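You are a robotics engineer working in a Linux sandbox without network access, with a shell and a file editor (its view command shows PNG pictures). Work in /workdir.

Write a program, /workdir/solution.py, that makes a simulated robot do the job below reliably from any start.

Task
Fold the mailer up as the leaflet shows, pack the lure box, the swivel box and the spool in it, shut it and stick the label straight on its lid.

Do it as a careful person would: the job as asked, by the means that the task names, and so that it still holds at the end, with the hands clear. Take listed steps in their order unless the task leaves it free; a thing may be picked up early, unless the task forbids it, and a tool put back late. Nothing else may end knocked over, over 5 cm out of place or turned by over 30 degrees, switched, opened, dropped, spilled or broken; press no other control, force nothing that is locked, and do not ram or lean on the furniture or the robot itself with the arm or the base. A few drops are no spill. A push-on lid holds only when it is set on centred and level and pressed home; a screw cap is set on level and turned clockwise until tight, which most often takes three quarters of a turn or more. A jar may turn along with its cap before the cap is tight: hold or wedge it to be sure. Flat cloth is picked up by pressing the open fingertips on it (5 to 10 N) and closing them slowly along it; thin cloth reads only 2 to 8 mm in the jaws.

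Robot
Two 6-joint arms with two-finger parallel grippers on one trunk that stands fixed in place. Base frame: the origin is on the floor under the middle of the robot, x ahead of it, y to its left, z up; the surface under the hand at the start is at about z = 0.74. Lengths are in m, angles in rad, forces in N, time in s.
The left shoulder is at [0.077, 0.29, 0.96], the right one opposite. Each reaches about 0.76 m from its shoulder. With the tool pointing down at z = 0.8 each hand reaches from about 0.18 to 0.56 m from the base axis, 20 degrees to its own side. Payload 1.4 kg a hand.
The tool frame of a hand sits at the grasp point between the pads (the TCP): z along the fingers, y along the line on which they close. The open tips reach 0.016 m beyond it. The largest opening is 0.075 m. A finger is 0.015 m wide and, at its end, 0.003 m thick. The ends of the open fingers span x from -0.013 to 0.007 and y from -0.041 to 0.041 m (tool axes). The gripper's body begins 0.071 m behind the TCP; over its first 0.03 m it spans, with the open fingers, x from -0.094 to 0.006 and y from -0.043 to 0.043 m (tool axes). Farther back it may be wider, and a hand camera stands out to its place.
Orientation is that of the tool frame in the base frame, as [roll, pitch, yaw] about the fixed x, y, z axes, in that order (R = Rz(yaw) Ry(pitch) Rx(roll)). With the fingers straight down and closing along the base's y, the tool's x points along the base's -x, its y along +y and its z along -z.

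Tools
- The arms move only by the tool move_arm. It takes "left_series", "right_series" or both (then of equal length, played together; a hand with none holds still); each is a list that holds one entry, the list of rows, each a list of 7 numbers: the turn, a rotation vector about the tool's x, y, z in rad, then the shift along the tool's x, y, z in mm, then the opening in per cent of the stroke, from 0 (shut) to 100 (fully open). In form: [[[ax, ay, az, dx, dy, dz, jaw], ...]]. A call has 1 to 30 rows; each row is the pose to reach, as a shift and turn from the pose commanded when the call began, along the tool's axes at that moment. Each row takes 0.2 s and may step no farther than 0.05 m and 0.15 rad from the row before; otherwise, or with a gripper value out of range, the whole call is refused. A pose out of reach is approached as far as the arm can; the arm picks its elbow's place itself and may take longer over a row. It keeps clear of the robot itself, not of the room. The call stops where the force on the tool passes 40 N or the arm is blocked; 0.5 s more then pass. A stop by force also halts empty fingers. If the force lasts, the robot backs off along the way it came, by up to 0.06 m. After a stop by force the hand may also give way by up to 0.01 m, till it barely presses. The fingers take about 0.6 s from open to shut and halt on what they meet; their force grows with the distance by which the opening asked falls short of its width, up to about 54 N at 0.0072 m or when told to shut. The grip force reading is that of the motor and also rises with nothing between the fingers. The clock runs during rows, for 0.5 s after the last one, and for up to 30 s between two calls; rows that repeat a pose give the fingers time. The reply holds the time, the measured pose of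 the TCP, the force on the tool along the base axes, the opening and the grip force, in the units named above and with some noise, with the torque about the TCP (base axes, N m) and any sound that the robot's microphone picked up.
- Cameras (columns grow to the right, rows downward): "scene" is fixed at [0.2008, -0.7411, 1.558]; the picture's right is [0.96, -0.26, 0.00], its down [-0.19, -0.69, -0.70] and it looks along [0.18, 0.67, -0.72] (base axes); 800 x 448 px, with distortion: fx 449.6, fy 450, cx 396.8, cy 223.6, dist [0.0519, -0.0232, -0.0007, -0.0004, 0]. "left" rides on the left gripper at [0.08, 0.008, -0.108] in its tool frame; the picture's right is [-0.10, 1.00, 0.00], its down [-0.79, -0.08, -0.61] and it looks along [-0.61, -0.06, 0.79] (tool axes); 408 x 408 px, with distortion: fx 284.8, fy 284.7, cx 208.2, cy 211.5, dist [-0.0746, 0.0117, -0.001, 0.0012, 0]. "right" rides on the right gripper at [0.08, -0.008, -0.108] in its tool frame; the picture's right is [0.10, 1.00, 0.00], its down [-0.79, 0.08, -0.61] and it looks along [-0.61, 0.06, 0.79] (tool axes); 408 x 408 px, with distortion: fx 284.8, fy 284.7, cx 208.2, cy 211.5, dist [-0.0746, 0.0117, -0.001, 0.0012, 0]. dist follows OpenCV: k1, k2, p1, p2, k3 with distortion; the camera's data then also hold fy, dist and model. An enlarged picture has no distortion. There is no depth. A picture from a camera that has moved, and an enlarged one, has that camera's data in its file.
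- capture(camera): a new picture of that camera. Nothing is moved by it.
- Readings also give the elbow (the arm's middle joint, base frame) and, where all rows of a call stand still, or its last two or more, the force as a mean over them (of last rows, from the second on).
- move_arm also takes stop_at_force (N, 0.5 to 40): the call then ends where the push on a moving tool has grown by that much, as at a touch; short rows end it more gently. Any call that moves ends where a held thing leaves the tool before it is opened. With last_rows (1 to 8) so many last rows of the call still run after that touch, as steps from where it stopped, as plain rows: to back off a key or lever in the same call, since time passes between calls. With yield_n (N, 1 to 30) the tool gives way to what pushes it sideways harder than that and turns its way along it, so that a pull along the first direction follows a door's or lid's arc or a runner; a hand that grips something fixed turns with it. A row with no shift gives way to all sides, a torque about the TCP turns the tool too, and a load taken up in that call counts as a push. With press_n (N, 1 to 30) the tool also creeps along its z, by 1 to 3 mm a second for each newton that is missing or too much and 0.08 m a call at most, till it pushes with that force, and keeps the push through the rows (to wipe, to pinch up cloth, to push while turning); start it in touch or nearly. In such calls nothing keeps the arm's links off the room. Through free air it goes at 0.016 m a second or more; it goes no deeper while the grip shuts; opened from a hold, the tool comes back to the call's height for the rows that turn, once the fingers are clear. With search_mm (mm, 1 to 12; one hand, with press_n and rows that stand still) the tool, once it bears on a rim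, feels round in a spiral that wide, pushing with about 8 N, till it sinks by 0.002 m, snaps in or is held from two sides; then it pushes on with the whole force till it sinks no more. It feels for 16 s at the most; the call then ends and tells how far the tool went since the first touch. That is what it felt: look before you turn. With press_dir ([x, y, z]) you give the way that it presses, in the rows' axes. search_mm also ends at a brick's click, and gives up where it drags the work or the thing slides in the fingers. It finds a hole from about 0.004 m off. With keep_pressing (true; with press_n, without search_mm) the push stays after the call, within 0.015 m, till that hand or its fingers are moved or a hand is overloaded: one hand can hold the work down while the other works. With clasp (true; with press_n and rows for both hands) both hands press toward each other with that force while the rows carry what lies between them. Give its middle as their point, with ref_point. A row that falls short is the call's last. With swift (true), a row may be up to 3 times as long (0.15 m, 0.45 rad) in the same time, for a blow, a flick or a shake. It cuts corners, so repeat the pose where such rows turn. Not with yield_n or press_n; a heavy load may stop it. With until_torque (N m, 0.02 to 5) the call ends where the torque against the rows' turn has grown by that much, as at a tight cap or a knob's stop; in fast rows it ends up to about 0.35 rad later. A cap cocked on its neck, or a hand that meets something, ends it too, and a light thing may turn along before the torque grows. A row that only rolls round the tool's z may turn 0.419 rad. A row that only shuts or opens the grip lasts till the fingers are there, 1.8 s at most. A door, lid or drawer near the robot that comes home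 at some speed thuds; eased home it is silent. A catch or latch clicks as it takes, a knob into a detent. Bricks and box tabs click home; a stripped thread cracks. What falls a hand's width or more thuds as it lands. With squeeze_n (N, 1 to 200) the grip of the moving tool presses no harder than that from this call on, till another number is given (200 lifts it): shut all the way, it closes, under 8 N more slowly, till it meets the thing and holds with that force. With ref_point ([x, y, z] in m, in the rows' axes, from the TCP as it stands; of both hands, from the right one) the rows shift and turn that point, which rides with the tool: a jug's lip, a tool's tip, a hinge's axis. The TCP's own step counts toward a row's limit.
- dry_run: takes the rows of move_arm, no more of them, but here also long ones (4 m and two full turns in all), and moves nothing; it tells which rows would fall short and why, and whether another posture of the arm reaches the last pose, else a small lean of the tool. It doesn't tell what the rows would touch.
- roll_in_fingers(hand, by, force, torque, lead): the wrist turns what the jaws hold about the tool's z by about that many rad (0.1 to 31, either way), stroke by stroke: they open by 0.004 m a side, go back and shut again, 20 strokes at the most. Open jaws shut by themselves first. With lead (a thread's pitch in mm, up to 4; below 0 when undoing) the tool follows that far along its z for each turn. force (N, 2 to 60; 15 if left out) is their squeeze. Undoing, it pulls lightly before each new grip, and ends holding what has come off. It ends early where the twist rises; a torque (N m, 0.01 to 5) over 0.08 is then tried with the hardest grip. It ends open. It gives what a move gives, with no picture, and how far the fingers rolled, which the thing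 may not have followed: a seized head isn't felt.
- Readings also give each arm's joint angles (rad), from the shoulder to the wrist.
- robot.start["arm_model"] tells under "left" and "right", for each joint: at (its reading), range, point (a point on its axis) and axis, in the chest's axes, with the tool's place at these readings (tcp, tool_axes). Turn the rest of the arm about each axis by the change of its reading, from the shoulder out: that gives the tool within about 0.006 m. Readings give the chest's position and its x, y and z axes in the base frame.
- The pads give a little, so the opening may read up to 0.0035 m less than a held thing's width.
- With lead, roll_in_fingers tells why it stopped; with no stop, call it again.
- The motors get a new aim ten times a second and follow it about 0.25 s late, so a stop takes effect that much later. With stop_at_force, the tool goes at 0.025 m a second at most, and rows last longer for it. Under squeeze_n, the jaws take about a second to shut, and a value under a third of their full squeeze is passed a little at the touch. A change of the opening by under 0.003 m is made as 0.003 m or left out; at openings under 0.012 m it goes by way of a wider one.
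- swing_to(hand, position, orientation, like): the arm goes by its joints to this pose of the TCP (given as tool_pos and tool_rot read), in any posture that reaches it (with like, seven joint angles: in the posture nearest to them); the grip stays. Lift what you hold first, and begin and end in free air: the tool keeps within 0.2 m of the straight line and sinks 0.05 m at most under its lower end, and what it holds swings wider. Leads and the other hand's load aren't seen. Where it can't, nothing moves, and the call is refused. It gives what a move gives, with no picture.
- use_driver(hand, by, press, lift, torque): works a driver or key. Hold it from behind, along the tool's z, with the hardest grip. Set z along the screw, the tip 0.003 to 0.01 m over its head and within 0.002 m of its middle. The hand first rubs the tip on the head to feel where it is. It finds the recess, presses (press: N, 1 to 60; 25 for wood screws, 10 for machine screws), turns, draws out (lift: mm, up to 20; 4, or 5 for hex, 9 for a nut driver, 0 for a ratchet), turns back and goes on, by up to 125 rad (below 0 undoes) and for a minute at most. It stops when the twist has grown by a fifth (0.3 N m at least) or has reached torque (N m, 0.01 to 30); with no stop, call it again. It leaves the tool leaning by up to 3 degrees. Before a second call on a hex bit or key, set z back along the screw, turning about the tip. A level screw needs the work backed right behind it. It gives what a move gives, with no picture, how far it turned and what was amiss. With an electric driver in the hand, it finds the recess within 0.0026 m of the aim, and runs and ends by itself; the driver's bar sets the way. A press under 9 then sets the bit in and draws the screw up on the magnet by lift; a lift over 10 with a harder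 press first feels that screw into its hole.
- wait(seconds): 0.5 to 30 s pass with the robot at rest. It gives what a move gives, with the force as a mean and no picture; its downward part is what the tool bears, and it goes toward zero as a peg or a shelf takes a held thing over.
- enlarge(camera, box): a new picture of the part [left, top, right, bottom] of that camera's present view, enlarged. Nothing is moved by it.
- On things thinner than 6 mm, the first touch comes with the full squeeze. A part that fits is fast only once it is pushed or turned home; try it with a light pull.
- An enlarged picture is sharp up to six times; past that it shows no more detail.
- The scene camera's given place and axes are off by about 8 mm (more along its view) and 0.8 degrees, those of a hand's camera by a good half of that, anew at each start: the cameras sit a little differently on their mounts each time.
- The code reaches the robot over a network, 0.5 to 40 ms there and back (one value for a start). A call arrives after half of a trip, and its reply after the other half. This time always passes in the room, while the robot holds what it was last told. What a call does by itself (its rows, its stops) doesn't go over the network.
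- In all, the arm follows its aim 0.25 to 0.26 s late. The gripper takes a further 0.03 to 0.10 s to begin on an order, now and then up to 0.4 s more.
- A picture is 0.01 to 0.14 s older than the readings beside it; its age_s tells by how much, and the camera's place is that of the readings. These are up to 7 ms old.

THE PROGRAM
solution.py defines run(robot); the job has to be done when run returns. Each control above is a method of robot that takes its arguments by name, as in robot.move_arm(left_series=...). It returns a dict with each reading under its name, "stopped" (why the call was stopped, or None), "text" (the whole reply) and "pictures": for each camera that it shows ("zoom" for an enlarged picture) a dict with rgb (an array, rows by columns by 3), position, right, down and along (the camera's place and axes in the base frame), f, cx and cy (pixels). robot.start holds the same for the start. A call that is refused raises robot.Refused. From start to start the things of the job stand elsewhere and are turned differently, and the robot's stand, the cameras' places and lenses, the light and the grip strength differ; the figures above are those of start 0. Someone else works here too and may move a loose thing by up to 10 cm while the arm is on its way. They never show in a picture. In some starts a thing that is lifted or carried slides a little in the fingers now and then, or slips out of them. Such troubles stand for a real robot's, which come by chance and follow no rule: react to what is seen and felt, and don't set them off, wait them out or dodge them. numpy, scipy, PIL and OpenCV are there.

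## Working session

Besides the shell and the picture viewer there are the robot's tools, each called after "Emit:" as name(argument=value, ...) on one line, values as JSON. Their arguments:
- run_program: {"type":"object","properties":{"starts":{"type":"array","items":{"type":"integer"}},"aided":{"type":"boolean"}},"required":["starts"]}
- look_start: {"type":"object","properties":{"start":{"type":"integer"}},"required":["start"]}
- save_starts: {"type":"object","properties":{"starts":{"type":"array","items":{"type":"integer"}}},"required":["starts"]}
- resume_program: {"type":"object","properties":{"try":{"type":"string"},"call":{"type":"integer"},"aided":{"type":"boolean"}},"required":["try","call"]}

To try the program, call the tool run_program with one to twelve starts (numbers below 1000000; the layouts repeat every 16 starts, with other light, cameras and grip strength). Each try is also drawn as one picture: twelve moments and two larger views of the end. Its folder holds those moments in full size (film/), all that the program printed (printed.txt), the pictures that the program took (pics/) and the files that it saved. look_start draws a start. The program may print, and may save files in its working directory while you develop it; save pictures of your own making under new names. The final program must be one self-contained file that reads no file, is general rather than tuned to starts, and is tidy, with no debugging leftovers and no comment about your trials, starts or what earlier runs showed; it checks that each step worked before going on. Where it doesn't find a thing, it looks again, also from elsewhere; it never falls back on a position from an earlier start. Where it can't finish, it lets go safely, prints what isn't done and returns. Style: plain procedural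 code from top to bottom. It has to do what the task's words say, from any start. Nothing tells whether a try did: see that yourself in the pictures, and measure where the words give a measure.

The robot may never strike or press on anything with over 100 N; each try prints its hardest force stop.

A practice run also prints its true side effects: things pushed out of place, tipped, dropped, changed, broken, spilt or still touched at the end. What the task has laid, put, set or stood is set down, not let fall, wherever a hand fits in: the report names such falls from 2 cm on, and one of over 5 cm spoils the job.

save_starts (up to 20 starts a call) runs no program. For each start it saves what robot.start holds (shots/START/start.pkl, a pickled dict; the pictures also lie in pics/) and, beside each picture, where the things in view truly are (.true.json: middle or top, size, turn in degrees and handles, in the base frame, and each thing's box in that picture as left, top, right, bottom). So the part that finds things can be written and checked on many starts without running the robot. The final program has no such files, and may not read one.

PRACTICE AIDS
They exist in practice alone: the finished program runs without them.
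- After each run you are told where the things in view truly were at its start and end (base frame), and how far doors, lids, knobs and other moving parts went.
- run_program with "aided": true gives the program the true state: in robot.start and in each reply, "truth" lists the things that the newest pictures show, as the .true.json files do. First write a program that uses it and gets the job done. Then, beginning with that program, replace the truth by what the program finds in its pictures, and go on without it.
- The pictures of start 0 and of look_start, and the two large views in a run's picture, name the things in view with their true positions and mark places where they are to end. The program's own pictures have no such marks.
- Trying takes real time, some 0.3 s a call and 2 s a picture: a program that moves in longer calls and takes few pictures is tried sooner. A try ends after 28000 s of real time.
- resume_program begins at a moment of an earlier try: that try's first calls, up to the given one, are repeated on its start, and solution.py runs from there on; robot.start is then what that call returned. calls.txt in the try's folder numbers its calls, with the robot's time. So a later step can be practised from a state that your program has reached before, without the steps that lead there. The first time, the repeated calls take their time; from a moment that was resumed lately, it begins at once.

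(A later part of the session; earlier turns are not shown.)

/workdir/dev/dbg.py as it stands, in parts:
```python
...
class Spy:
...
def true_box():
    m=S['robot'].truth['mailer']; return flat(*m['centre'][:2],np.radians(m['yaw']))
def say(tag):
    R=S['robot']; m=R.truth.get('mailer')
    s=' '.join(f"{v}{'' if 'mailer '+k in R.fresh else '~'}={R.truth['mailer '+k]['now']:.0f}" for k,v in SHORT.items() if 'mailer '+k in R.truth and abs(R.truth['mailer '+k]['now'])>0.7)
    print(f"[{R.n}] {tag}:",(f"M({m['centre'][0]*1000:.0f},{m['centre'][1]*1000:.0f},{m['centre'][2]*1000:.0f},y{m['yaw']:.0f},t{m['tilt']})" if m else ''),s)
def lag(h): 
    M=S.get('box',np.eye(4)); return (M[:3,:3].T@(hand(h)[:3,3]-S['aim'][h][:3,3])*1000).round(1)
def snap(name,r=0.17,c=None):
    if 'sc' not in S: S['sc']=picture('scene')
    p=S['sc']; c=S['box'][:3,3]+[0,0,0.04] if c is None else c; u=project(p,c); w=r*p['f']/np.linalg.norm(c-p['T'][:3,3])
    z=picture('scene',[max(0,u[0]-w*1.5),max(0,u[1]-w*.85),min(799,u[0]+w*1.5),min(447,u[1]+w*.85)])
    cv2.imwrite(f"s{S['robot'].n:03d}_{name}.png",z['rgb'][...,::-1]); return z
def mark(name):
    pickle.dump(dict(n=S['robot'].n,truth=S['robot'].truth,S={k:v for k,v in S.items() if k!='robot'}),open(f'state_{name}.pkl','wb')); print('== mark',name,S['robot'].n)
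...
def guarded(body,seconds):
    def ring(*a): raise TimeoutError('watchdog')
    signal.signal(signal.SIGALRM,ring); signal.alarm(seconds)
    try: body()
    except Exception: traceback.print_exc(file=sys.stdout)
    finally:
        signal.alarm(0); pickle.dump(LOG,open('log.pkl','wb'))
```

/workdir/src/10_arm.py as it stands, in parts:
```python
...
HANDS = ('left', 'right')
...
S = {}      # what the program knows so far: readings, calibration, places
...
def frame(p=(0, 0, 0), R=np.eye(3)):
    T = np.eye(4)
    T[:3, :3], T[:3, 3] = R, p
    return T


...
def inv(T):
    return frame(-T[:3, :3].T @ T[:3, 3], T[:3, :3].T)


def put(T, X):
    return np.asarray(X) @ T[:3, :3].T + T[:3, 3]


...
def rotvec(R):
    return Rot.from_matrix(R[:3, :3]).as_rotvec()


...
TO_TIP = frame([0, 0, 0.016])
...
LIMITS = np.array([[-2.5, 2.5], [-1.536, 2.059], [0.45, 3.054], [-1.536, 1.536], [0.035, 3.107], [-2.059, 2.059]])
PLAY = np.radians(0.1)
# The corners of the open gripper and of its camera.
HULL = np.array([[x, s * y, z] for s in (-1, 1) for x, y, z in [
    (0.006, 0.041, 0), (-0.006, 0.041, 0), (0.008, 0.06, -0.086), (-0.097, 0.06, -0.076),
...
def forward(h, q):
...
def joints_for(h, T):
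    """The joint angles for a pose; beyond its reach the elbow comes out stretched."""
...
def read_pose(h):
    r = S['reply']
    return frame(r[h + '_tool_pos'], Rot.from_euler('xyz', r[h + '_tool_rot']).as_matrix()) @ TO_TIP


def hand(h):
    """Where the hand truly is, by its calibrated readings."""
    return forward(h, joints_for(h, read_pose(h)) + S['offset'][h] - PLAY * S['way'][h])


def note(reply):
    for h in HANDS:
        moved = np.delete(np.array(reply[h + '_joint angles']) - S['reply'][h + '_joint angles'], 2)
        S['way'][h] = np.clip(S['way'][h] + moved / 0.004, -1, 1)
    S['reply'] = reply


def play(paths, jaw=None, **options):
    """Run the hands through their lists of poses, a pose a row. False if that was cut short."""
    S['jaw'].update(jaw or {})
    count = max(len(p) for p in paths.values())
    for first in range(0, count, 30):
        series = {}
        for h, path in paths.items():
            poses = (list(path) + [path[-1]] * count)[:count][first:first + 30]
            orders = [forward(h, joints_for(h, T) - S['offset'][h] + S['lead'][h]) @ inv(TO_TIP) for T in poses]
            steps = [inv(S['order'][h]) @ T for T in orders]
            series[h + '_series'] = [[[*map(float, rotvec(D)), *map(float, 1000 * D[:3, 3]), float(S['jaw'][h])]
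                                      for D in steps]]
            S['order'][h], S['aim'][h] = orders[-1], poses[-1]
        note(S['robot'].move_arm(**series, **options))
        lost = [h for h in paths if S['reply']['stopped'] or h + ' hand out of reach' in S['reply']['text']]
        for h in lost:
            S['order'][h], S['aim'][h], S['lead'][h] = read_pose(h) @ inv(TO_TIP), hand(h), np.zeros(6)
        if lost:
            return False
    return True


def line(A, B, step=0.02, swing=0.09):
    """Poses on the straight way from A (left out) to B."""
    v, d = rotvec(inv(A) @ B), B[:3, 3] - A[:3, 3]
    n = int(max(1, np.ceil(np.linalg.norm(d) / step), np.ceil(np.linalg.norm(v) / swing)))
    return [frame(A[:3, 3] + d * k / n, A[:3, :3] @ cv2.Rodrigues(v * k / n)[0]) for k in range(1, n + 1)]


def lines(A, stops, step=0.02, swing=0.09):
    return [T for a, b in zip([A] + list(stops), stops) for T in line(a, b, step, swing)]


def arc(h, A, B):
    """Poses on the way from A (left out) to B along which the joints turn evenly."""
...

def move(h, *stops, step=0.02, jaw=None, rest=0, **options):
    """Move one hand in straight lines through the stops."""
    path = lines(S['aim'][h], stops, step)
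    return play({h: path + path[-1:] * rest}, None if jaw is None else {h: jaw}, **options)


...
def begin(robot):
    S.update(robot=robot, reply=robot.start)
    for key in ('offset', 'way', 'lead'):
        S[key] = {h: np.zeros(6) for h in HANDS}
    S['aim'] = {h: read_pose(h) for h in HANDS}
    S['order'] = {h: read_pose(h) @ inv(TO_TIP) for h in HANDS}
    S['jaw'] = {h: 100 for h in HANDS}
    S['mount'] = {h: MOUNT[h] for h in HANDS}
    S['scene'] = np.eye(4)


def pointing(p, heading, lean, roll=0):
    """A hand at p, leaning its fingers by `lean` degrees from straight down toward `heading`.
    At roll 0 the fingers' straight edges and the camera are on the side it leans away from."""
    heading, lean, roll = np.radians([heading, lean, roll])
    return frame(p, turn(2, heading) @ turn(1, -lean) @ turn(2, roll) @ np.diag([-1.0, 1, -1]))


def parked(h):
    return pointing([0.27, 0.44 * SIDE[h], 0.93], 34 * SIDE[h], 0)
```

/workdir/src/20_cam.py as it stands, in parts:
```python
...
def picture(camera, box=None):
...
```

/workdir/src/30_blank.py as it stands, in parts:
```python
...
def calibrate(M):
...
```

```bash
cd /workdir; cat src/20_cam.py src/30_blank.py dev/dbg.py dev/e5.py
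```

```text
# ---------------------------------------------------------------- cameras

def nominal_mount(s):
    along = unit([-0.6086, -0.0602 * s, 0.7912])
    right = unit(np.cross([-0.7875, -0.0775 * s, -0.6114], along))
    return frame([0.08, 0.0078 * s, -0.1238], np.c_[right, np.cross(along, right), along])


MOUNT = {h: nominal_mount(SIDE[h]) for h in HANDS}
TIP_MARKS = np.array([[0.0064, -0.039, -0.0032], [0.0064, 0.039, -0.0032]])     # open fingertips, as pictured


def place_camera(pic):
    """Give the picture its camera's calibrated pose."""
    h = pic['camera']
    if h == 'scene':
        pic['T'] = pic['given'] @ S['scene']
    else:
        pic['hand'] = forward(h, pic['q'] + S['offset'][h])
        pic['T'] = pic['hand'] @ S['mount'][h]
    return pic


def picture(camera, box=None):
    if box is None:
        pic = S['robot'].capture(camera=camera)['pictures'][camera]
    else:
        pic = S['robot'].enlarge(camera=camera, box=[int(b) for b in box])['pictures']['zoom']
    axes = Rot.from_matrix(np.c_[pic['right'], pic['down'], pic['along']]).as_matrix()
    pic = dict(pic, camera=camera, given=frame(pic['position'], axes))
    if camera != 'scene':
        pic['q'] = joints_for(camera, pic['given'] @ inv(MOUNT[camera])) - PLAY * S['way'][camera]
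    return place_camera(pic)


def project(pic, X, T=None):
    T = pic['T'] if T is None else T
    d = (np.asarray(X) - T[:3, 3]) @ T[:3, :3]
    depth = np.maximum(d[..., 2], 1e-3)
    x, y = d[..., 0] / depth, d[..., 1] / depth
    if 'dist' in pic:
        k1, k2, p1, p2 = pic['dist'][:4]
        r2 = np.minimum(x * x + y * y, 1.5)
        f = 1 + k1 * r2 + k2 * r2 * r2
        x, y = x * f + 2 * p1 * x * y + p2 * (r2 + 2 * x * x), y * f + p1 * (r2 + 2 * y * y) + 2 * p2 * x * y
    return np.stack([pic['cx'] + pic['f'] * x, pic['cy'] + pic.get('fy', pic['f']) * y], -1)


def in_view(pic, uv, border=3):
    rows, cols = pic['rgb'].shape[:2]
    return (uv.min(-1) > border) & (uv[..., 0] < cols - 1 - border) & (uv[..., 1] < rows - 1 - border)


def sample(image, uv):
    uv = np.clip(uv, -9, 9999).astype(np.float32)
    if uv.ndim == 2:
        return sample(image, uv[None])[0]
    return cv2.remap(image, uv[..., 0], uv[..., 1], cv2.INTER_LINEAR, borderMode=cv2.BORDER_REPLICATE)


def find_steps(image, uv, normal, reach):
    """Along each normal, where the image drops most: the places and the drops."""
    s = np.arange(-reach - 1, reach + 1.1, 0.5)
    profile = sample(image, uv[:, None] + s[None, :, None] * normal[:, None])
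    drop = profile[:, :-2] - profile[:, 2:]
    i, k = np.arange(len(uv)), drop[:, 1:-1].argmax(1) + 1
    a, b, c = drop[i, k - 1], drop[i, k], drop[i, k + 1]
    d = s[k + 1] + np.clip(0.25 * (a - c) / np.minimum(a - 2 * b + c, -1e-3), -0.5, 0.5)
    return uv + d[:, None] * normal, np.where((b >= a) & (b >= c), b, 0)


def normals(pic, X, along, outward, T=None):
    """Pixels of edge points and the unit normals there, pointing outward."""
    uv = project(pic, X, T)
    t = project(pic, X + 0.001 * along, T) - uv
    n = np.c_[t[:, 1], -t[:, 0]] / (np.linalg.norm(t, axis=1)[:, None] + 1e-9)
    return uv, n * np.where(np.sum(n * (project(pic, X + 0.001 * outward, T) - uv), 1) < 0, -1, 1)[:, None]


def edge_points(polygon, step, trim=0.002):
    """Points along an anticlockwise polygon at z = 0, with the edges' directions and outward normals."""
    P, D = [], []
    for a, b in zip(polygon, np.roll(polygon, -1, 0)):
        length = np.linalg.norm(b - a)
        if length > 2 * trim + 0.001:
            n = max(1, int((length - 2 * trim) / step))
            P += [a + (b - a) * (trim + (k + 0.5) / n * (length - 2 * trim)) / length for k in range(n)]
            D += [(b - a) / length] * n
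    P, D = np.pad(P, ((0, 0), (0, 1))), np.pad(D, ((0, 0), (0, 1)))
    return P, D, np.cross(D, UP)


# ---------------------------------------------------------------- the flat blank, and calibration on it
# The mailer's frame: origin on the table under the middle of its floor, x to its right, y toward its lid.

CARD = 0.003
HALF_OUTLINE = [
    (0, -109.6), (5.5, -111), (9.6, -115), (11.1, -120.5), (90.3, -120.5), (90.3, -118.7), (108.6, -117.3),
    (133.2, -102.5), (133.2, -55), (129.3, -51), (100, -49), (166.9, -49), (166.9, -44.7), (244.2, -41.7),
    (244.2, -10.5), (247, -8), (247, 8), (244.2, 10.5), (244.2, 41.7), (166.9, 44.7), (166.9, 49), (100, 49),
    (129.3, 51), (133.2, 55), (133.2, 102.5), (108.6, 117.3), (90.3, 118.7), (92.1, 124.6), (102.9, 127.8),
    (113.9, 133.3), (123.4, 139.9), (138.2, 153.7), (146, 163), (146, 183.5), (82.6, 206.3), (82.6, 213.3),
    (77.4, 213.3), (77.4, 258.5), (76.2, 265.3), (72, 272.7), (64, 278.4), (55.7, 280)]
OUTLINE = np.array(HALF_OUTLINE + [(-x, y) for x, y in HALF_OUTLINE[:0:-1]]) / 1000


def blank_edges():
    P, D, N = edge_points(OUTLINE, 0.006)
    slit = (np.abs(P[:, 0]) < 0.137) & (np.abs(np.abs(P[:, 1]) - 0.05) < 0.004) | (
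        np.abs(P[:, 0]) < 0.1) & (np.abs(P[:, 1] - 0.122) < 0.006)
    return P[~slit] + [0, 0, CARD], D[~slit], N[~slit]


BLANK_EDGES = blank_edges()


def tan_of(pic):
    """An image that is high on card and low on the grey table."""
    rgb = pic['rgb'].astype(np.float32)
    return cv2.GaussianBlur(rgb[..., 0] - rgb[..., 2], (0, 0), 0.7)


def fit_blank(pic, M, reaches=(24, 16, 10, 5, 3)):
    """Fit the outline of the blank, guessed at M, in one picture, with the camera free to move.
    Returns the blank's pose as that camera's given pose sees it, and the matched edge points."""
    P, D, N = BLANK_EDGES
    tan, grey = tan_of(pic), pic['rgb'].astype(np.float32).mean(2)
    C = inv(M) @ pic['T']
    for reach in reaches:
        uv, n = normals(pic, P, D, N, C)
        e, drop = find_steps(tan, uv, n, reach)
        ok = in_view(pic, e) & (drop > 5) & (sample(grey, e + 5 * n) > 0.4 * sample(grey, e - 4 * n))
        if ok.sum() < 50:
            return None
        fit = least_squares(lambda v: np.r_[np.sum((project(pic, P[ok], C @ small(v)) - e[ok]) * n[ok], 1), 20 * v],
                            np.zeros(6), loss='cauchy', f_scale=max(0.4, reach / 8), x_scale=[0.01] * 3 + [0.003] * 3,
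                            max_nfev=12)
        C = C @ small(fit.x)
    good = np.flatnonzero(ok)[np.abs(fit.fun[:-6]) < 0.8]
    if len(good) < max(60, 0.7 * ok.sum()):
        return None
    return dict(pic=pic, C=C, P=P[good], e=e[good], n=n[good])


def view_pose(h, target, heading, lean, roll, distance):
    """The hand's pose at which the target shows just above the fingertips."""
    T = pointing([0, 0, 0], heading, lean, roll)
    C = T @ MOUNT[h]
    return shifted(T, target - put(C, distance * unit([0, -0.1, 1])))


def clear_way(h, path, floor):
    hull = np.vstack([put(T, HULL) for T in path])
    return hull[:, 2].min() > floor and hull[:, 0].max() < 0.62 and min(room(h, T) for T in path) > 0.1


def calibration_views(h, M, count):
    """Views of the blank in arm postures that differ as much as they can."""
    target = put(M, [0, 0.04, 0])
    views = [view_pose(h, target, -SIDE[h] * heading, lean, roll, distance)
             for heading in (-20, 20, 60, 100, 140) for lean in (0, 20, 40) for roll in (-120, -80, -40, 0, 40, 80, 120)
             for distance in (0.29, 0.36)]
    views = [T for T in views if clear_way(h, [T], 0.835) and (T @ MOUNT[h])[2, 2] < -0.6
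             and put(T, HULL)[:, 0].min() > 0.2 and SIDE[h] * T[1, 3] > -0.17]
    Q = np.array([joints_for(h, T) for T in views]) * [2, 1.5, 1.5, 1.5, 1.5, 0.6]
    chosen = [int(np.argmin(np.linalg.norm(Q - Q.mean(0), axis=1)))]
    while len(chosen) < min(count, len(views)):
        chosen.append(int(np.argmax(np.linalg.norm(Q[:, None] - Q[chosen], axis=2).min(1))))
    return [views[i] for i in chosen[:1] + sorted(chosen[1:], key=lambda i: Q[i, 5])]


def find_fingertips(pics):
    """The two open fingertips: what stays dark in all of a hand camera's pictures."""
    still = np.percentile([p['rgb'][..., 0] for p in pics], 80, axis=0).astype(np.float32)
    tips = []
    for left in (90, 248):
        patch = cv2.resize(still[140:220, left:left + 80], None, fx=5, fy=5, interpolation=cv2.INTER_CUBIC)
        dark = (patch < np.percentile(patch, [3, 60]).mean()).astype(np.uint8)
        _, labels, stats, _ = cv2.connectedComponentsWithStats(dark)
        v, u = np.nonzero(labels == 1 + stats[1:, 4].argmax())
        end = v < v.min() + 20
        tips.append([(u[end].mean() - 2) / 5 + left, (v[end].mean() - 2) / 5 + 140])
    return np.array(tips)


def solve_calibration():
    """Joint offsets, camera mounts and the blank's places that best explain all the outline fits."""
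    fits, places = S['fits'], S['places']
    spread = np.r_[np.tile([0.04] * 6 + [0.008] * 3 + [0.005] * 3, 2), [0.014] * 3 + [0.008, 0.008, 0.015]]

    def unpack(v):
        for k, h in enumerate(HANDS):
            S['offset'][h], S['mount'][h] = v[12 * k:12 * k + 6], MOUNT[h] @ small(v[12 * k + 6:12 * k + 12])
        S['scene'] = small(v[24:30])
        return [flat(*p) for p in v[30:].reshape(-1, 3)]

    def errors(v):
        blanks, out = unpack(v), [v[:30] / spread]
        for f in fits:
            C = inv(blanks[f['place']]) @ place_camera(f['pic'])['T']
            out.append(0.35 * np.sum((project(f['pic'], f['P'][::3], C) - f['e'][::3]) * f['n'][::3], 1))
        for h, (pic, tips) in S['tips'].items():
            out.append(2 * (project(pic, TIP_MARKS, S['mount'][h]) - tips).ravel())
        return np.concatenate(out)

    fit = least_squares(errors, np.r_[S.get('solved', np.zeros(30)), np.ravel(places)], loss='soft_l1',
                        x_scale=0.01, max_nfev=12)
    S['solved'], S['places'] = fit.x[:30], fit.x[30:].reshape(-1, 3).tolist()
    S['box'] = unpack(fit.x)[-1]
    for h in HANDS:
        S['aim'][h] = forward(h, joints_for(h, S['order'][h] @ TO_TIP) + S['offset'][h] - S['lead'][h])
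    return np.median(np.abs(fit.fun)) / 0.35


def calibrate(M):
    S.update(fits=[], tips={}, places=[[M[0, 3], M[1, 3], yaw_of(M)]])
    for h in HANDS:
        pics = []
        for T in calibration_views(h, M, 8):
            path = arc(h, S['aim'][h], T)
            if clear_way(h, path, 0.825) and play({h: path + [T]}):
                pics.append(picture(h))
                fit = fit_blank(pics[-1], M)
                if fit:
                    S['fits'].append(dict(fit, place=0))
        S['tips'][h] = (pics[0], find_fingertips(pics))
        play({h: arc(h, S['aim'][h], parked(h))})
    fit = fit_blank(picture('scene'), M, (12, 8, 4, 2))
    if fit:
        S['fits'].append(dict(fit, place=0))
    return solve_calibration()


# ======================= development only
import signal, pickle, time, os, sys, json, traceback
np.set_printoptions(precision=3, suppress=True, linewidth=170)
LOG=[]
class Spy:
    def __init__(s, robot, n=0): s.r=robot; s.start=robot.start; s.Refused=robot.Refused; s.n=n; s.truth={}; s.eat(robot.start)
    def eat(s,r):
        s.fresh=set()
        for t in r.get('truth',[]): s.truth[t['name']]=t; s.fresh.add(t['name'])
    def __getattr__(s,name):
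        def f(**k):
            r=getattr(s.r,name)(**k); s.n+=1; s.eat(r)
            LOG.append(dict(n=s.n,name=name,args={a:b for a,b in k.items() if 'series' not in a},r={a:b for a,b in r.items() if a!='pictures'},order={h:S['order'][h].copy() for h in HANDS},aim={h:S['aim'][h].copy() for h in HANDS},pics=r.get('pictures')))
            odd=[x for x in r['text'].split('\n') if 'reach' in x or 'sound' in x or 'heard' in x]
            if r.get('stopped') or odd: print('  !',s.n,r.get('stopped'),odd)
            return r
        return f
SHORT={'front wall':'F','back wall':'B','lid':'Lid','tuck flap':'Tuck'}
for a,b in (('left','l'),('right','r')):
    SHORT.update({a+' front ear':b+'fe',a+' back ear':b+'be',a+' outer wall':b+'O',a+' wall top':b+'T',a+' inner wall':b+'I',a+' lid wing':b+'W'})
def true_box():
    m=S['robot'].truth['mailer']; return flat(*m['centre'][:2],np.radians(m['yaw']))
def say(tag):
    R=S['robot']; m=R.truth.get('mailer')
    s=' '.join(f"{v}{'' if 'mailer '+k in R.fresh else '~'}={R.truth['mailer '+k]['now']:.0f}" for k,v in SHORT.items() if 'mailer '+k in R.truth and abs(R.truth['mailer '+k]['now'])>0.7)
    print(f"[{R.n}] {tag}:",(f"M({m['centre'][0]*1000:.0f},{m['centre'][1]*1000:.0f},{m['centre'][2]*1000:.0f},y{m['yaw']:.0f},t{m['tilt']})" if m else ''),s)
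def lag(h): 
    M=S.get('box',np.eye(4)); return (M[:3,:3].T@(hand(h)[:3,3]-S['aim'][h][:3,3])*1000).round(1)
def snap(name,r=0.17,c=None):
    if 'sc' not in S: S['sc']=picture('scene')
    p=S['sc']; c=S['box'][:3,3]+[0,0,0.04] if c is None else c; u=project(p,c); w=r*p['f']/np.linalg.norm(c-p['T'][:3,3])
    z=picture('scene',[max(0,u[0]-w*1.5),max(0,u[1]-w*.85),min(799,u[0]+w*1.5),min(447,u[1]+w*.85)])
    cv2.imwrite(f"s{S['robot'].n:03d}_{name}.png",z['rgb'][...,::-1]); return z
def mark(name):
    pickle.dump(dict(n=S['robot'].n,truth=S['robot'].truth,S={k:v for k,v in S.items() if k!='robot'}),open(f'state_{name}.pkl','wb')); print('== mark',name,S['robot'].n)
def resume(robot,path):
    d=pickle.load(open(path,'rb')); S.update(d['S']); S['robot']=Spy(robot,d['n']); S['robot'].truth={**d['truth'],**S['robot'].truth}
def guarded(body,seconds):
    def ring(*a): raise TimeoutError('watchdog')
    signal.signal(signal.SIGALRM,ring); signal.alarm(seconds)
    try: body()
    except Exception: traceback.print_exc(file=sys.stdout)
    finally:
        signal.alarm(0); pickle.dump(LOG,open('log.pkl','wb'))
def run(robot):
    begin(Spy(robot))
    def body():
        t0=time.time()
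        M=true_box()
        for h in HANDS:
            T=S['order'][h]
            note(S['robot'].swing_to(hand=h,position=list(map(float,T[:3,3])),orientation=list(map(float,Rot.from_matrix(T[:3,:3]).as_euler('xyz')))))
            print(h,lag(h))
        play({h:arc(h,S['aim'][h],parked(h)) for h in HANDS})
        print('res',calibrate(M),len(S['fits']),S['places'],np.degrees(S['offset']['left']),np.degrees(S['offset']['right']),S['solved'][6:12],S['solved'][18:30],time.time()-t0)
        play({h:[S['aim'][h]]*4 for h in HANDS},{h:0 for h in HANDS})
        mark('cal')
        M=S['box']
        for h,p in (('left',[-0.04,0,0]),('right',[0.04,0,0])):
            T=pointing(put(M,p)+[0,0,0.06],-SIDE[h]*45,15)
            play({h:arc(h,S['aim'][h],T)})
            print(h,'above',lag(h))
            for z in (0.02,0.01,0.006,0.003,0,-0.003,-0.006,-0.010,-0.015,-0.02,-0.01,0,0.01):
                move(h,shifted(T,[0,0,z-0.06]),rest=1); print(z,'tip z %.1f'%((hand(h)[2,3]-TABLE)*1000),lag(h),S['reply'][h+'_contact_force'])
            move(h,T); play({h:arc(h,S['aim'][h],parked(h))})
    guarded(body,400)
```

View /workdir/start0/pics/000_scene.png

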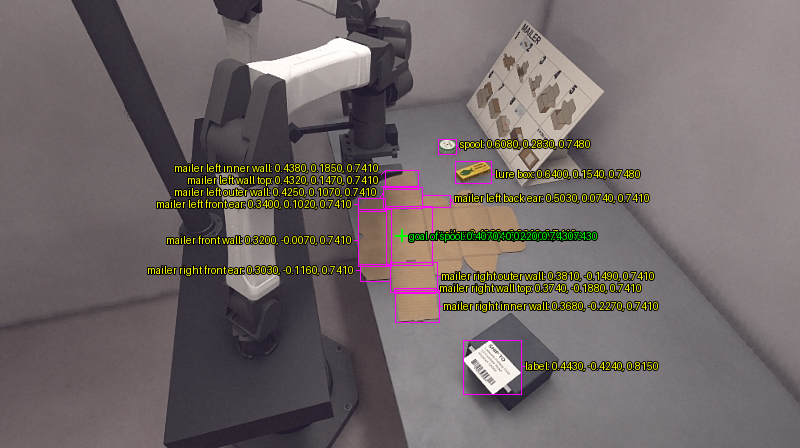

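```bash
cd /workdir; ls v | head -80; ls runs/008_start0; cat runs/008_start0/printed.txt | head -60; cat shots/0/pics/*scene*.true.json | head -c 3500
```

```text
blank_rect.png
leaf.png
m.png
scenes0.png
scenes1.png
calls.txt
film
film.png
log.pkl
pics
printed.txt
solution.py
state_cal.pkl
left [ 0.1  0.2 -0. ]
right [ 0.1 -0.  -0. ]
res 0.46860340611661655 17 [[0.3991963566669817, -0.024780595825151828, -1.7529679245987873]] [ 0.057 -0.276  0.757 -0.79  -1.081  1.004] [-1.973  0.146  0.372  1.701 -1.8    2.528] [-0.001  0.005 -0.001 -0.004  0.    -0.002] [ 0.001  0.003  0.003  0.004 -0.002  0.005 -0.007 -0.015  0.002 -0.006  0.002 -0.005] 64.48165011405945
== mark cal 39
left above [-4.6 -9.4  3.9]
0.02 tip z 30.6 [ 2.3  0.8 10.6] [0.2, -0.6, 1.5]
0.01 tip z 22.0 [ 3.1  2.5 12. ] [-1.0, -0.4, 2.1]
0.006 tip z 17.5 [ 3.2  2.5 11.5] [0.5, 0.2, 1.6]
0.003 tip z 14.9 [ 3.3  2.9 11.9] [-1.6, 1.4, 1.9]
0 tip z 12.9 [ 3.8  4.7 12.9] [-0.6, -0.9, 2.5]
-0.003 tip z 10.1 [ 3.9  4.2 13.1] [-0.5, -0.6, 2.7]
-0.006 tip z 7.5 [ 3.8  4.  13.5] [0.2, -0.3, 2.0]
-0.01 tip z 5.2 [ 3.5  3.9 15.2] [-0.5, 0.7, 3.4]
-0.015 tip z 4.9 [ 3.4  3.9 19.9] [-1.7, 0.4, 5.7]
-0.02 tip z 4.6 [ 3.7  3.8 24.6] [-2.9, 1.8, 8.7]
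-0.01 tip z 4.6 [ 3.8  3.7 14.6] [-1.0, 0.8, 7.1]
0 tip z 4.9 [3.9 3.5 4.9] [-0.7, 0.5, 4.7]
0.01 tip z 5.2 [ 4.1  3.5 -4.8] [0.3, -0.2, -0.3]
right above [ 8.9 -6.   2.1]
0.02 tip z 30.6 [-2.   3.7 10.6] [0.0, 0.1, 1.6]
0.01 tip z 21.8 [-2.9  4.6 11.8] [-0.2, -0.3, 2.4]
0.006 tip z 17.1 [-3.2  4.8 11.1] [0.8, -0.1, 1.4]
0.003 tip z 14.3 [-3.3  4.9 11.3] [0.8, 0.3, 2.1]
0 tip z 11.1 [-3.1  5.5 11.1] [-0.3, -0.5, 2.6]
-0.003 tip z 8.9 [-2.9  5.4 11.9] [0.5, -0.3, 1.3]
-0.006 tip z 5.8 [-3.   5.8 11.8] [0.5, -0.4, 2.0]
-0.01 tip z 5.1 [-3.6  5.9 15.1] [-1.1, -0.5, 4.7]
-0.015 tip z 4.7 [-3.6  5.8 19.7] [-2.0, -1.2, 8.1]
-0.02 tip z 4.3 [-3.6  6.2 24.3] [-3.3, -1.7, 11.1]
-0.01 tip z 4.6 [-3.7  5.5 14.6] [-2.1, -1.4, 8.9]
0 tip z 5.1 [-3.7  5.7  5.1] [-0.8, -0.1, 4.9]
0.01 tip z 5.6 [-3.7  6.1 -4.4] [1.7, 2.2, -0.1]
{"time_s": 0.0, "things": [{"name": "mailer", "centre": [0.403, -0.021, 0.741], "size": [0.186, 0.095, 0.003], "yaw": -100.0, "tilt": 0, "foot_top_z": [0.74, 0.743], "box": [386, 206, 432, 265]}, {"name": "lure box", "centre": [0.64, 0.154, 0.748], "size": [0.095, 0.036, 0.017], "yaw": 14.0, "tilt": 0, "foot_top_z": [0.74, 0.757], "box": [455, 161, 491, 183]}, {"name": "mailer inside", "top": [0.407, -0.022, 0.743], "size": [0.142, 0.068], "yaw": -100.0}, {"name": "swivel box", "centre": [0.357, 0.381, 0.748], "size": [0.06, 0.042, 0.016], "yaw": -87.0, "tilt": 0, "foot_top_z": [0.74, 0.756]}, {"name": "spool", "centre": [0.608, 0.283, 0.748], "size": [0.054, 0.054, 0.017], "yaw": -90.0, "tilt": 0, "foot_top_z": [0.74, 0.757], "box": [438, 139, 456, 154]}, {"name": "label", "centre": [0.443, -0.424, 0.815], "size": [0.076, 0.066, 0.0], "yaw": -69.0, "tilt": 0, "foot_top_z": [0.815, 0.816], "box": [463, 340, 521, 394]}, {"name": "mailer left front ear", "centre":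 [0.34, 0.102, 0.741], "handles": [[0.346, 0.116, 0.741]], "moves": "turns", "axis": [0.99, -0.17, 0.0], "pivot": [0.335, 0.082, 0.741], "now": -0.0, "shut_open": [90.0, 0.0], "box": [358, 198, 385, 211]}, {"name": "mailer right front ear", "centre": [0.303, -0.116, 0.741], "handles": [[0.304, -0.131, 0.741]], "moves": "turns", "axis": [-0.99, 0.17, 0.0], "pivot": [0.304, -0.095, 0.741], "now": -0.0, "shut_open": [90.0, 0.0], "box": [360, 264, 390, 281]}, {"name": "mailer front wall", "centre": [0.32, -0.007, 0.741], "moves": "turns", "axis": [0.17, 0.99, 0.0], "pivot": [0.356, -0.013, 0.741], "now": -0.0, "shut_open": [90.0, 0.0], "box": [358, 209, 391, 266]}, {"name": "mailer left outer wall", "centre": [0.425, 0.107, 0.741], "moves": "turns", "axis": [0.99, -0.17, 0.0], "pivot": [0.419, 0.071, 0.741], "now": -0.0, "shut_open": [90.0, 0.0], "box": [383, 187, 422, 208]}, {"name": "mailer left wall top", "centre": [0.432, 0.147, 0.741], "moves": "turns", "axis": [0.99, -0.17, 0.0], "pivot": [0.431, 0.143, 0.741], "now": 0.0, "shut_open": [90.0, 0.0], "box": [385, 186, 418, 189]}, {"name": "mailer left inner wall", "centre": [0.438, 0.185, 0.741], "handles": [[0.443, 0.213, 0.741]], "moves": "turns", "axis": [0.99, -0.17, 0.0], "pivot": [0.432, 0.15, 0.741], "now": 0.0, "shut_open": [90.0, 0.0], "box": [385, 170, 418, 187]}, {"name": "mailer right outer wall", "centre": [0.381, -0.149, 0.741], "moves": "turns", "axis": [-0.99, 0.17, 0.0], "pivot": [0.387, -0.113, 0.741], "now": -0.0, "shut_open": [90.0, 0.0], "box": [390, 262, 437, 292]}, {"name": "mailer right wall top", "centre": [0.374, -0.188, 0.741], "moves": "turns", "axis": [-0.99, 0.17, 0.0], "pivot": [0.375, -0.185, 0.741], "now": 0.0, "shut_open": [90.0, 0.0], "box": [394, 288, 435, 293]}, {"name": "mailer right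 inner wall", "centre": [0.368, -0.227, 0.741], "handles": [[0.363, -0.255, 0.741]], "moves": "turns", "axis": [-0.99, 0.17, 0.0], "pivot": [0.374, -0.191, 0.741], "now": 0.0, "shut_open": [90.0, 0.0], "box": [395, 290, 439, 322]}, {"name": "mailer left back ear", "centre": [0.503, 0.074, 0.741], "handles": [[0.502, 0.089, 0.741]], "moves": "turns", "axis": [0.99, -0.17, 0.0], "pivot": [0.502, 0.053, 0.741], "now": 0.0, "shut_open": [90.0, 0.0], "box": [422, 195, 450, 207]}]}
```

View /workdir/v/leaf.png

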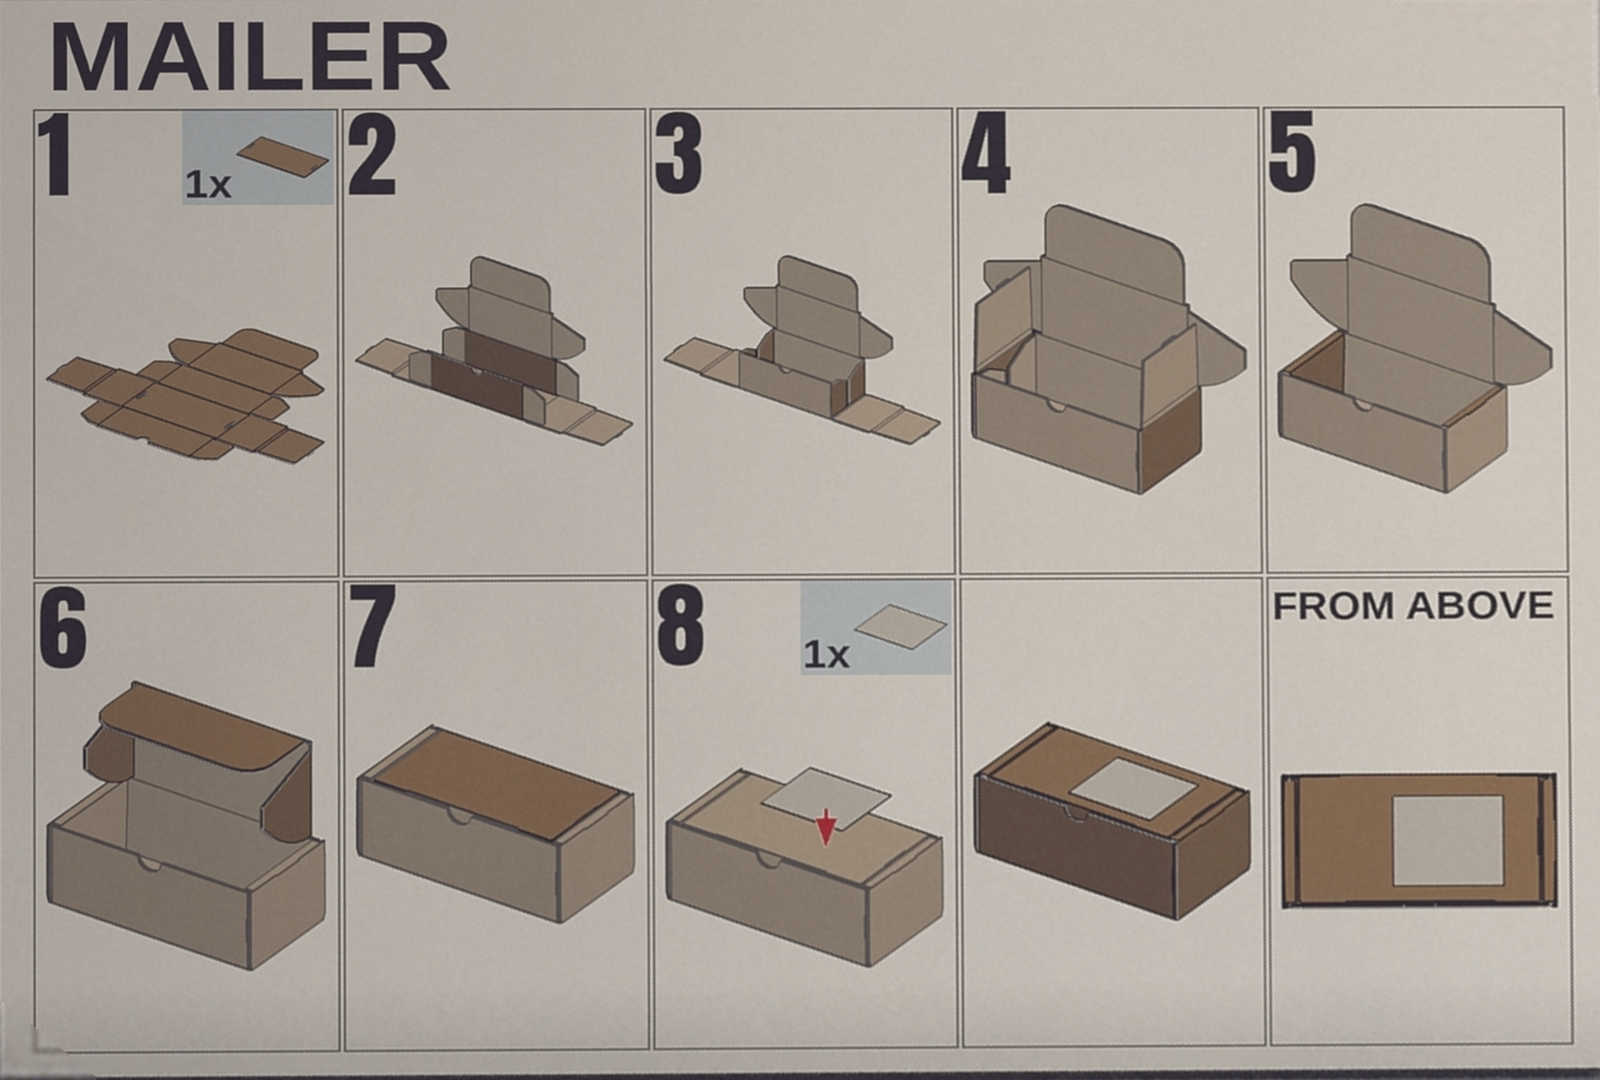

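View /workdir/v/blank_rect.png

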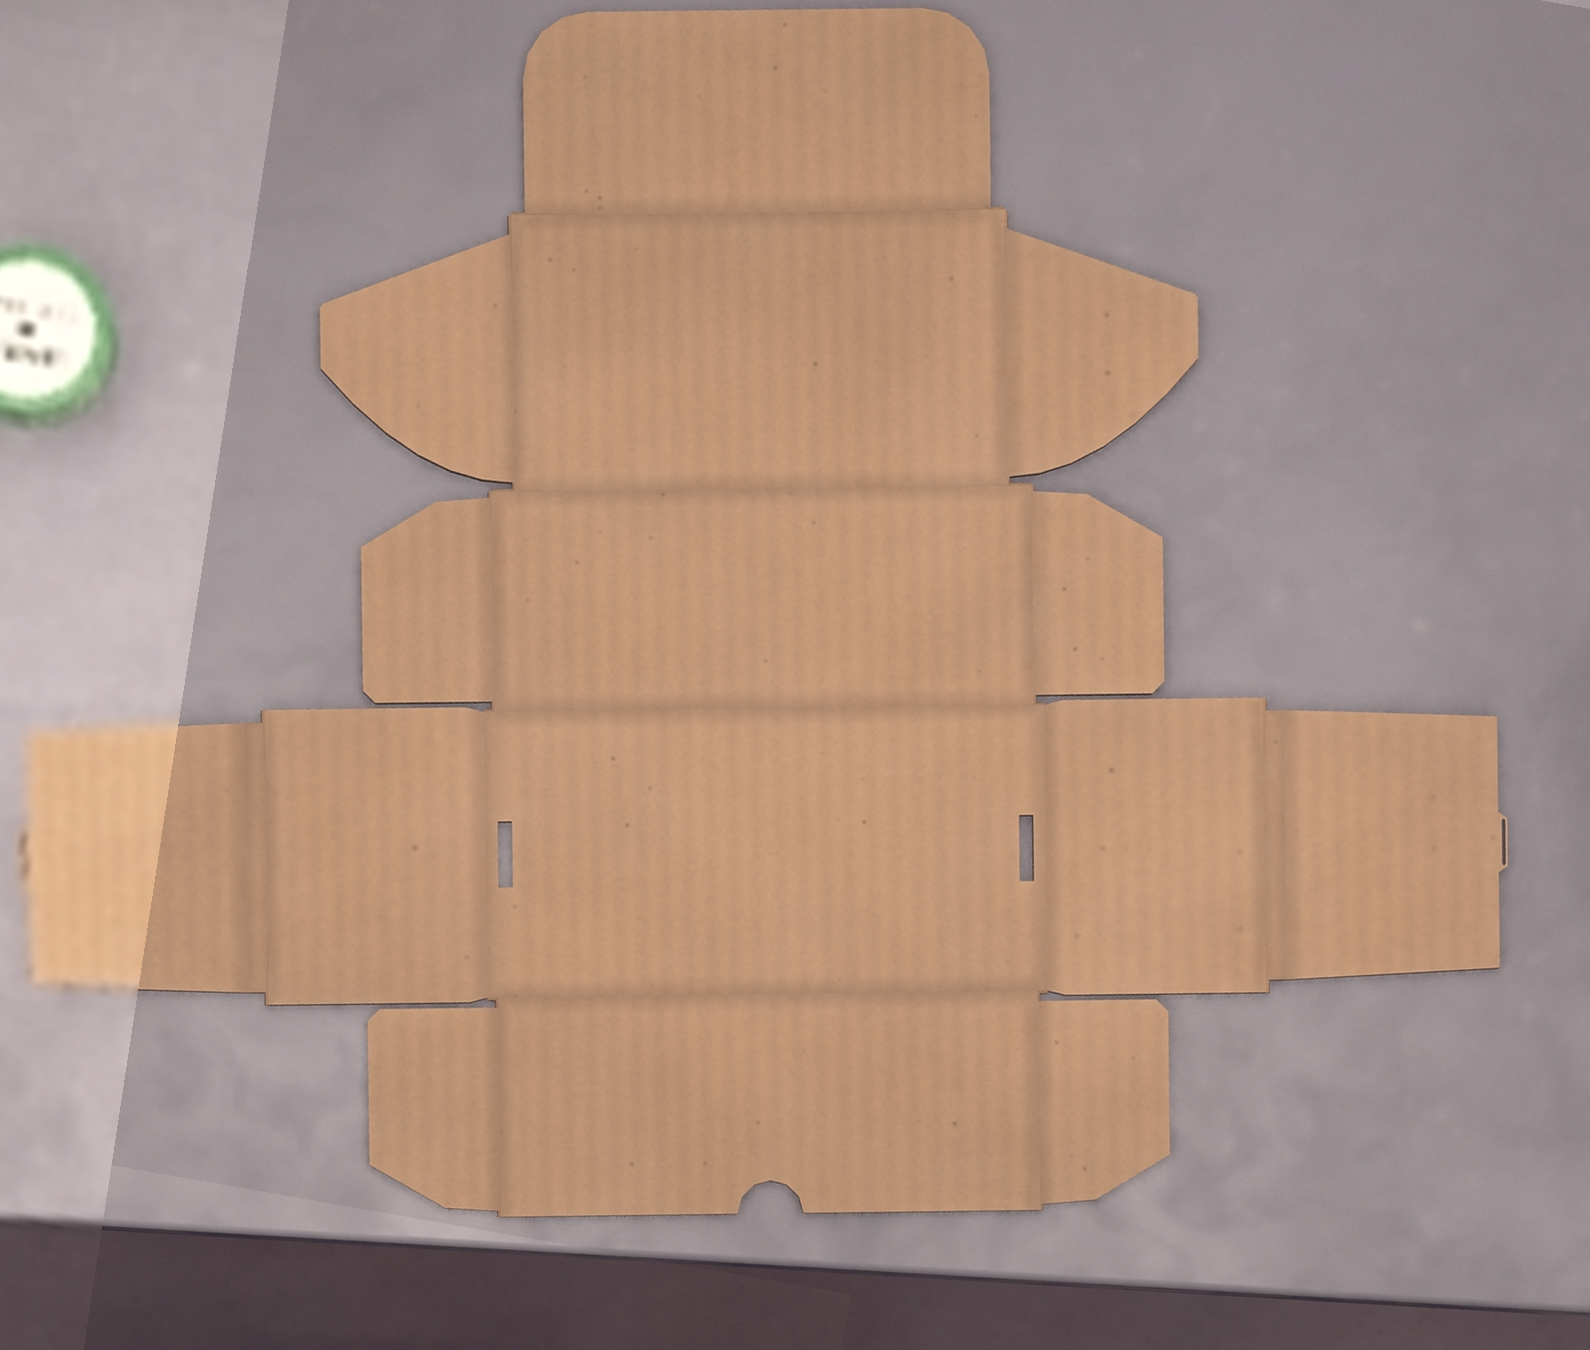

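```bash
cd /workdir; python3 - <<'E'
import re
s=open('src/10_arm.py').read()
old=s[s.index("def play(paths"):s.index("def line(A, B")]
new='''def trailing(q, sense):
    """How far the joints' friction holds them behind their orders when they turn in these senses."""
    pitch = q[1] + q[2] + q[3] - np.pi / 2
    load = 8.85 * np.sin(q[1]) + 4.82 + 0.87 * np.cos(pitch)
    friction = [0.41, 0.38 + 0.1 * load, 0.89, 0.63 + 0.66 * abs(np.cos(pitch) * np.sin(q[4])),
                0.72 + 0.455 * abs(np.sin(pitch) * np.cos(q[4])), 0.65]
    return np.radians(sense * friction - [0, 0.02 * load, 0.12, 0.08, 0.06, 0])


def sag(h, q, force):
    """How far the joints give when the fingertips push with this force."""
    tip = forward(h, q)[:3, 3]
    return np.array([(forward(h, q + 1e-4 * e)[:3, 3] - tip) @ force for e in np.eye(6)]) / 1e-4 / STIFFNESS


def orders_for(h, poses, push):
    """The joint orders that take the hand through the poses while its push changes to the given one."""
    orders, last, give = [], joints_for(h, S['aim'][h]), sag(h, joints_for(h, S['aim'][h]), S['push'][h])
    for k, T in enumerate(poses, 1):
        q, force = joints_for(h, T), S['push'][h] + (push - S['push'][h]) * k / len(poses)
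        before, give = give, sag(h, q, force) if force.any() else np.zeros(6)
        S['sense'][h] = np.clip(S['sense'][h] + (q - last + give - before) / 0.002, -1, 1)
        orders.append(q - S['offset'][h] + trailing(q, S['sense'][h]) + give + S['trim'][h])
        last = q
    S['aim'][h], S['push'][h] = poses[-1], push
    return orders


def rows_needed(h, a, b):
    D = TO_TIP @ inv(forward(h, a)) @ forward(h, b) @ inv(TO_TIP)
    return int(max(np.linalg.norm(D[:3, 3]) / 0.04, np.linalg.norm(rotvec(D)) / 0.14)) + 1


def play(paths, jaw=None, push=None, **options):
    """Run the hands through their lists of poses, a pose a row. False if that was cut short."""
    S['jaw'].update(jaw or {})
    count = max(len(p) for p in paths.values())
    orders = {h: [S['order'][h]] + orders_for(h, (list(p) + [p[-1]] * count)[:count],
                                              np.array((push or {}).get(h, S['push'][h]), float))
              for h, p in paths.items()}
    rows = []
    for k in range(count):
        n = max(rows_needed(h, *q[k:k + 2]) for h, q in orders.items())
        rows += [{h: q[k] + (q[k + 1] - q[k]) * i / n for h, q in orders.items()} for i in range(1, n + 1)]
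    for first in range(0, len(rows), 30):
        series = {}
        for h in paths:
            start = TO_TIP @ inv(forward(h, S['order'][h]))
            steps = [start @ forward(h, row[h]) @ inv(TO_TIP) for row in rows[first:first + 30]]
            series[h + '_series'] = [[[*map(float, rotvec(D)), *map(float, 1000 * D[:3, 3]), float(S['jaw'][h])]
                                      for D in steps]]
            S['order'][h] = rows[first:first + 30][-1][h]
        note(S['robot'].move_arm(**series, **options))
        if S['reply']['stopped'] or 'out of reach' in S['reply']['text']:
            for h in paths:
                sync(h)
            return False
    return True


def sync(h):
    """Make the hand's order, and our record of it, the place where it is."""
    T = read_pose(h) @ inv(TO_TIP)
    try:
        note(S['robot'].swing_to(hand=h, position=T[:3, 3].tolist(),
                                 orientation=Rot.from_matrix(T[:3, :3]).as_euler('xyz').tolist()))
    except S['robot'].Refused:
        pass
    S['order'][h], S['aim'][h] = joints_for(h, T @ TO_TIP), hand(h)
    S['sense'][h], S['trim'][h], S['push'][h] = np.zeros(6), np.zeros(6), np.zeros(3)


'''
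s=s.replace(old,new)
s=s.replace("PLAY = np.radians(0.1)\n","PLAY = np.radians(0.1)\nSTIFFNESS = np.array([80, 80, 80, 12, 12, 12.0])     # N m per rad\n")
s=s.replace('''def move(h, *stops, step=0.02, jaw=None, rest=0, **options):
    """Move one hand in straight lines through the stops."""
    path = lines(S['aim'][h], stops, step)
    return play({h: path + path[-1:] * rest}, None if jaw is None else {h: jaw}, **options)
''','''def move(h, *stops, step=0.02, jaw=None, push=None, rest=0, **options):
    """Move one hand in straight lines through the stops."""
    path = lines(S['aim'][h], stops, step)
    return play({h: path + path[-1:] * rest}, None if jaw is None else {h: jaw},
                None if push is None else {h: push}, **options)
''')
s=s.replace('''    for key in ('offset', 'way', 'lead'):
        S[key] = {h: np.zeros(6) for h in HANDS}
    S['aim'] = {h: read_pose(h) for h in HANDS}
    S['order'] = {h: read_pose(h) @ inv(TO_TIP) for h in HANDS}
''','''    for key in ('offset', 'way', 'sense', 'trim'):
        S[key] = {h: np.zeros(6) for h in HANDS}
    S['push'] = {h: np.zeros(3) for h in HANDS}
    S['aim'] = {h: read_pose(h) for h in HANDS}
    S['order'] = {h: joints_for(h, read_pose(h)) for h in HANDS}
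''')
open('src/10_arm.py','w').write(s)
s=open('src/30_blank.py').read()
s=s.replace('''    for h in HANDS:
        S['aim'][h] = forward(h, joints_for(h, S['order'][h] @ TO_TIP) + S['offset'][h] - S['lead'][h])
''','''    for h in HANDS:
        S['aim'][h] = forward(h, aims[h] + S['offset'][h])
''')
s=s.replace('''    fits, places = S['fits'], S['places']
''','''    fits, places = S['fits'], S['places']
    aims = {h: joints_for(h, S['aim'][h]) - S['offset'][h] for h in HANDS}
''')
open('src/30_blank.py','w').write(s)
E
python3 - <<'E'
import json
d=json.load(open('/workdir/shots/2/pics/000_scene.true.json'))
for t in d['things']:
    if 'handles' in t or 'lid' in t['name'] or 'tuck' in t['name']: print(t['name'],t.get('handles'),t.get('pivot'),t['centre'])
E
grep -h -o "[^\"]*out of reach[^\"]*" /workdir/runs/007_start*/printed.txt | head -3
python3 - <<'E'
import pickle,glob
for f in glob.glob('/workdir/runs/007_start*/*.pkl'):
    L=pickle.load(open(f,'rb'))
    n=0
    for e in (L if isinstance(L,list) else []):
        r=e.get('r',e) if isinstance(e,dict) else None
        if r and 'text' in r and ('reach' in r['text']) and n<1:
            print(r['text'][:900]); n+=1
E
```

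```text
mailer left inner wall [[0.427, 0.21, 0.741]] [0.438, 0.147, 0.741] [0.432, 0.182, 0.741]
mailer left front ear [[0.369, 0.087, 0.741]] [0.369, 0.051, 0.741] [0.368, 0.072, 0.741]
mailer right front ear [[0.412, -0.16, 0.741]] [0.4, -0.126, 0.741] [0.406, -0.147, 0.741]
mailer left back ear [[0.524, 0.114, 0.741]] [0.536, 0.08, 0.741] [0.53, 0.1, 0.741]
!! None ['left hand out of reach, approached as far as the arm can: row 4 (row 4: joint 4 at its end (1 is at the shoulder); short by 0.016 m and 0.07 rad)']
!! None ['left hand out of reach, approached as far as the arm can: row 16 (row 16: joint 4 at its end (1 is at the shoulder); short by 0.017 m and 0.122 rad)']
right hand out of reach, approached as far as the arm can: row 5 (row 5: the arm can't take that pose from this posture; short by 0.009 m and 0.035 rad)
```

```bash
cd /workdir; cat >> dev/dbg.py <<'E'
def at(p,heading,lean,roll=0,off=(0,0,0),M=None):
    M=S['box'] if M is None else M
    return M@pointing(np.array(p)/1000,heading,lean,roll)@frame(-np.array(off)/1000)
def where(h,off=(0,0,0)): return (put(inv(S['box']),put(hand(h),np.array(off)/1000))*1000).round(1)
def force(h): return (S['box'][:3,:3].T@S['reply'][h+'_contact_force']).round(1)
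def start_cal(robot):
    begin(Spy(robot)); M=true_box()
    play({h:arc(h,S['aim'][h],parked(h)) for h in HANDS})
    print('res',calibrate(M),len(S['fits']),S['places'])
    mark('cal')
E
cat > dev/e7.py <<'E'
def run(robot):
    def body():
        start_cal(robot)
        snap('flat',0.22); say('flat')
        R=at([20,0,60],120,15,-30)
        L=at([-254,-25,50],0,50,90,(0,40,0))
        play({'right':arc('right',S['aim']['right'],R),'left':arc('left',S['aim']['left'],L)},{'right':0,'left':100})
        print('above',lag('left'),lag('right'))
        move('right',at([20,0,15],120,15,-30),rest=1); print('R',where('right'),lag('right'),force('right'))
        move('right',at([20,0,4],120,15,-30),rest=1); print('R',where('right'),lag('right'),force('right'))
        move('right',S['aim']['right'],push=[0,0,-8],rest=1); print('R',where('right'),lag('right'),force('right'))
        o=(0,40,0)
        def go(p,tag='',push=None):
            move('left',at(p,0,50,90,o),step=0.005,rest=1,push=push); print('L',p,where('left',o),force('left'),end=' '); say(tag)
        go([-254,-25,12]); go([-254,-25,0]); go([-254,-25,0],push=[0,0,-1]); snap('down',0.22); picture('left')
        for x in (-248,-243,-238,-232): go([x,-25,0])
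        picture('left')
        go([-232,-25,0],push=[0,0,0])
        for z in (4,8,14,20): go([-232,-25,z])
        snap('lift',0.22); picture('left'); say('lift')
        mark('lift')
    guarded(body,500)
E
cat src/10_arm.py src/20_cam.py src/30_blank.py dev/dbg.py dev/e7.py > solution.py; python3 -c "import ast;ast.parse(open('solution.py').read())"
```

```text
(no output)
```

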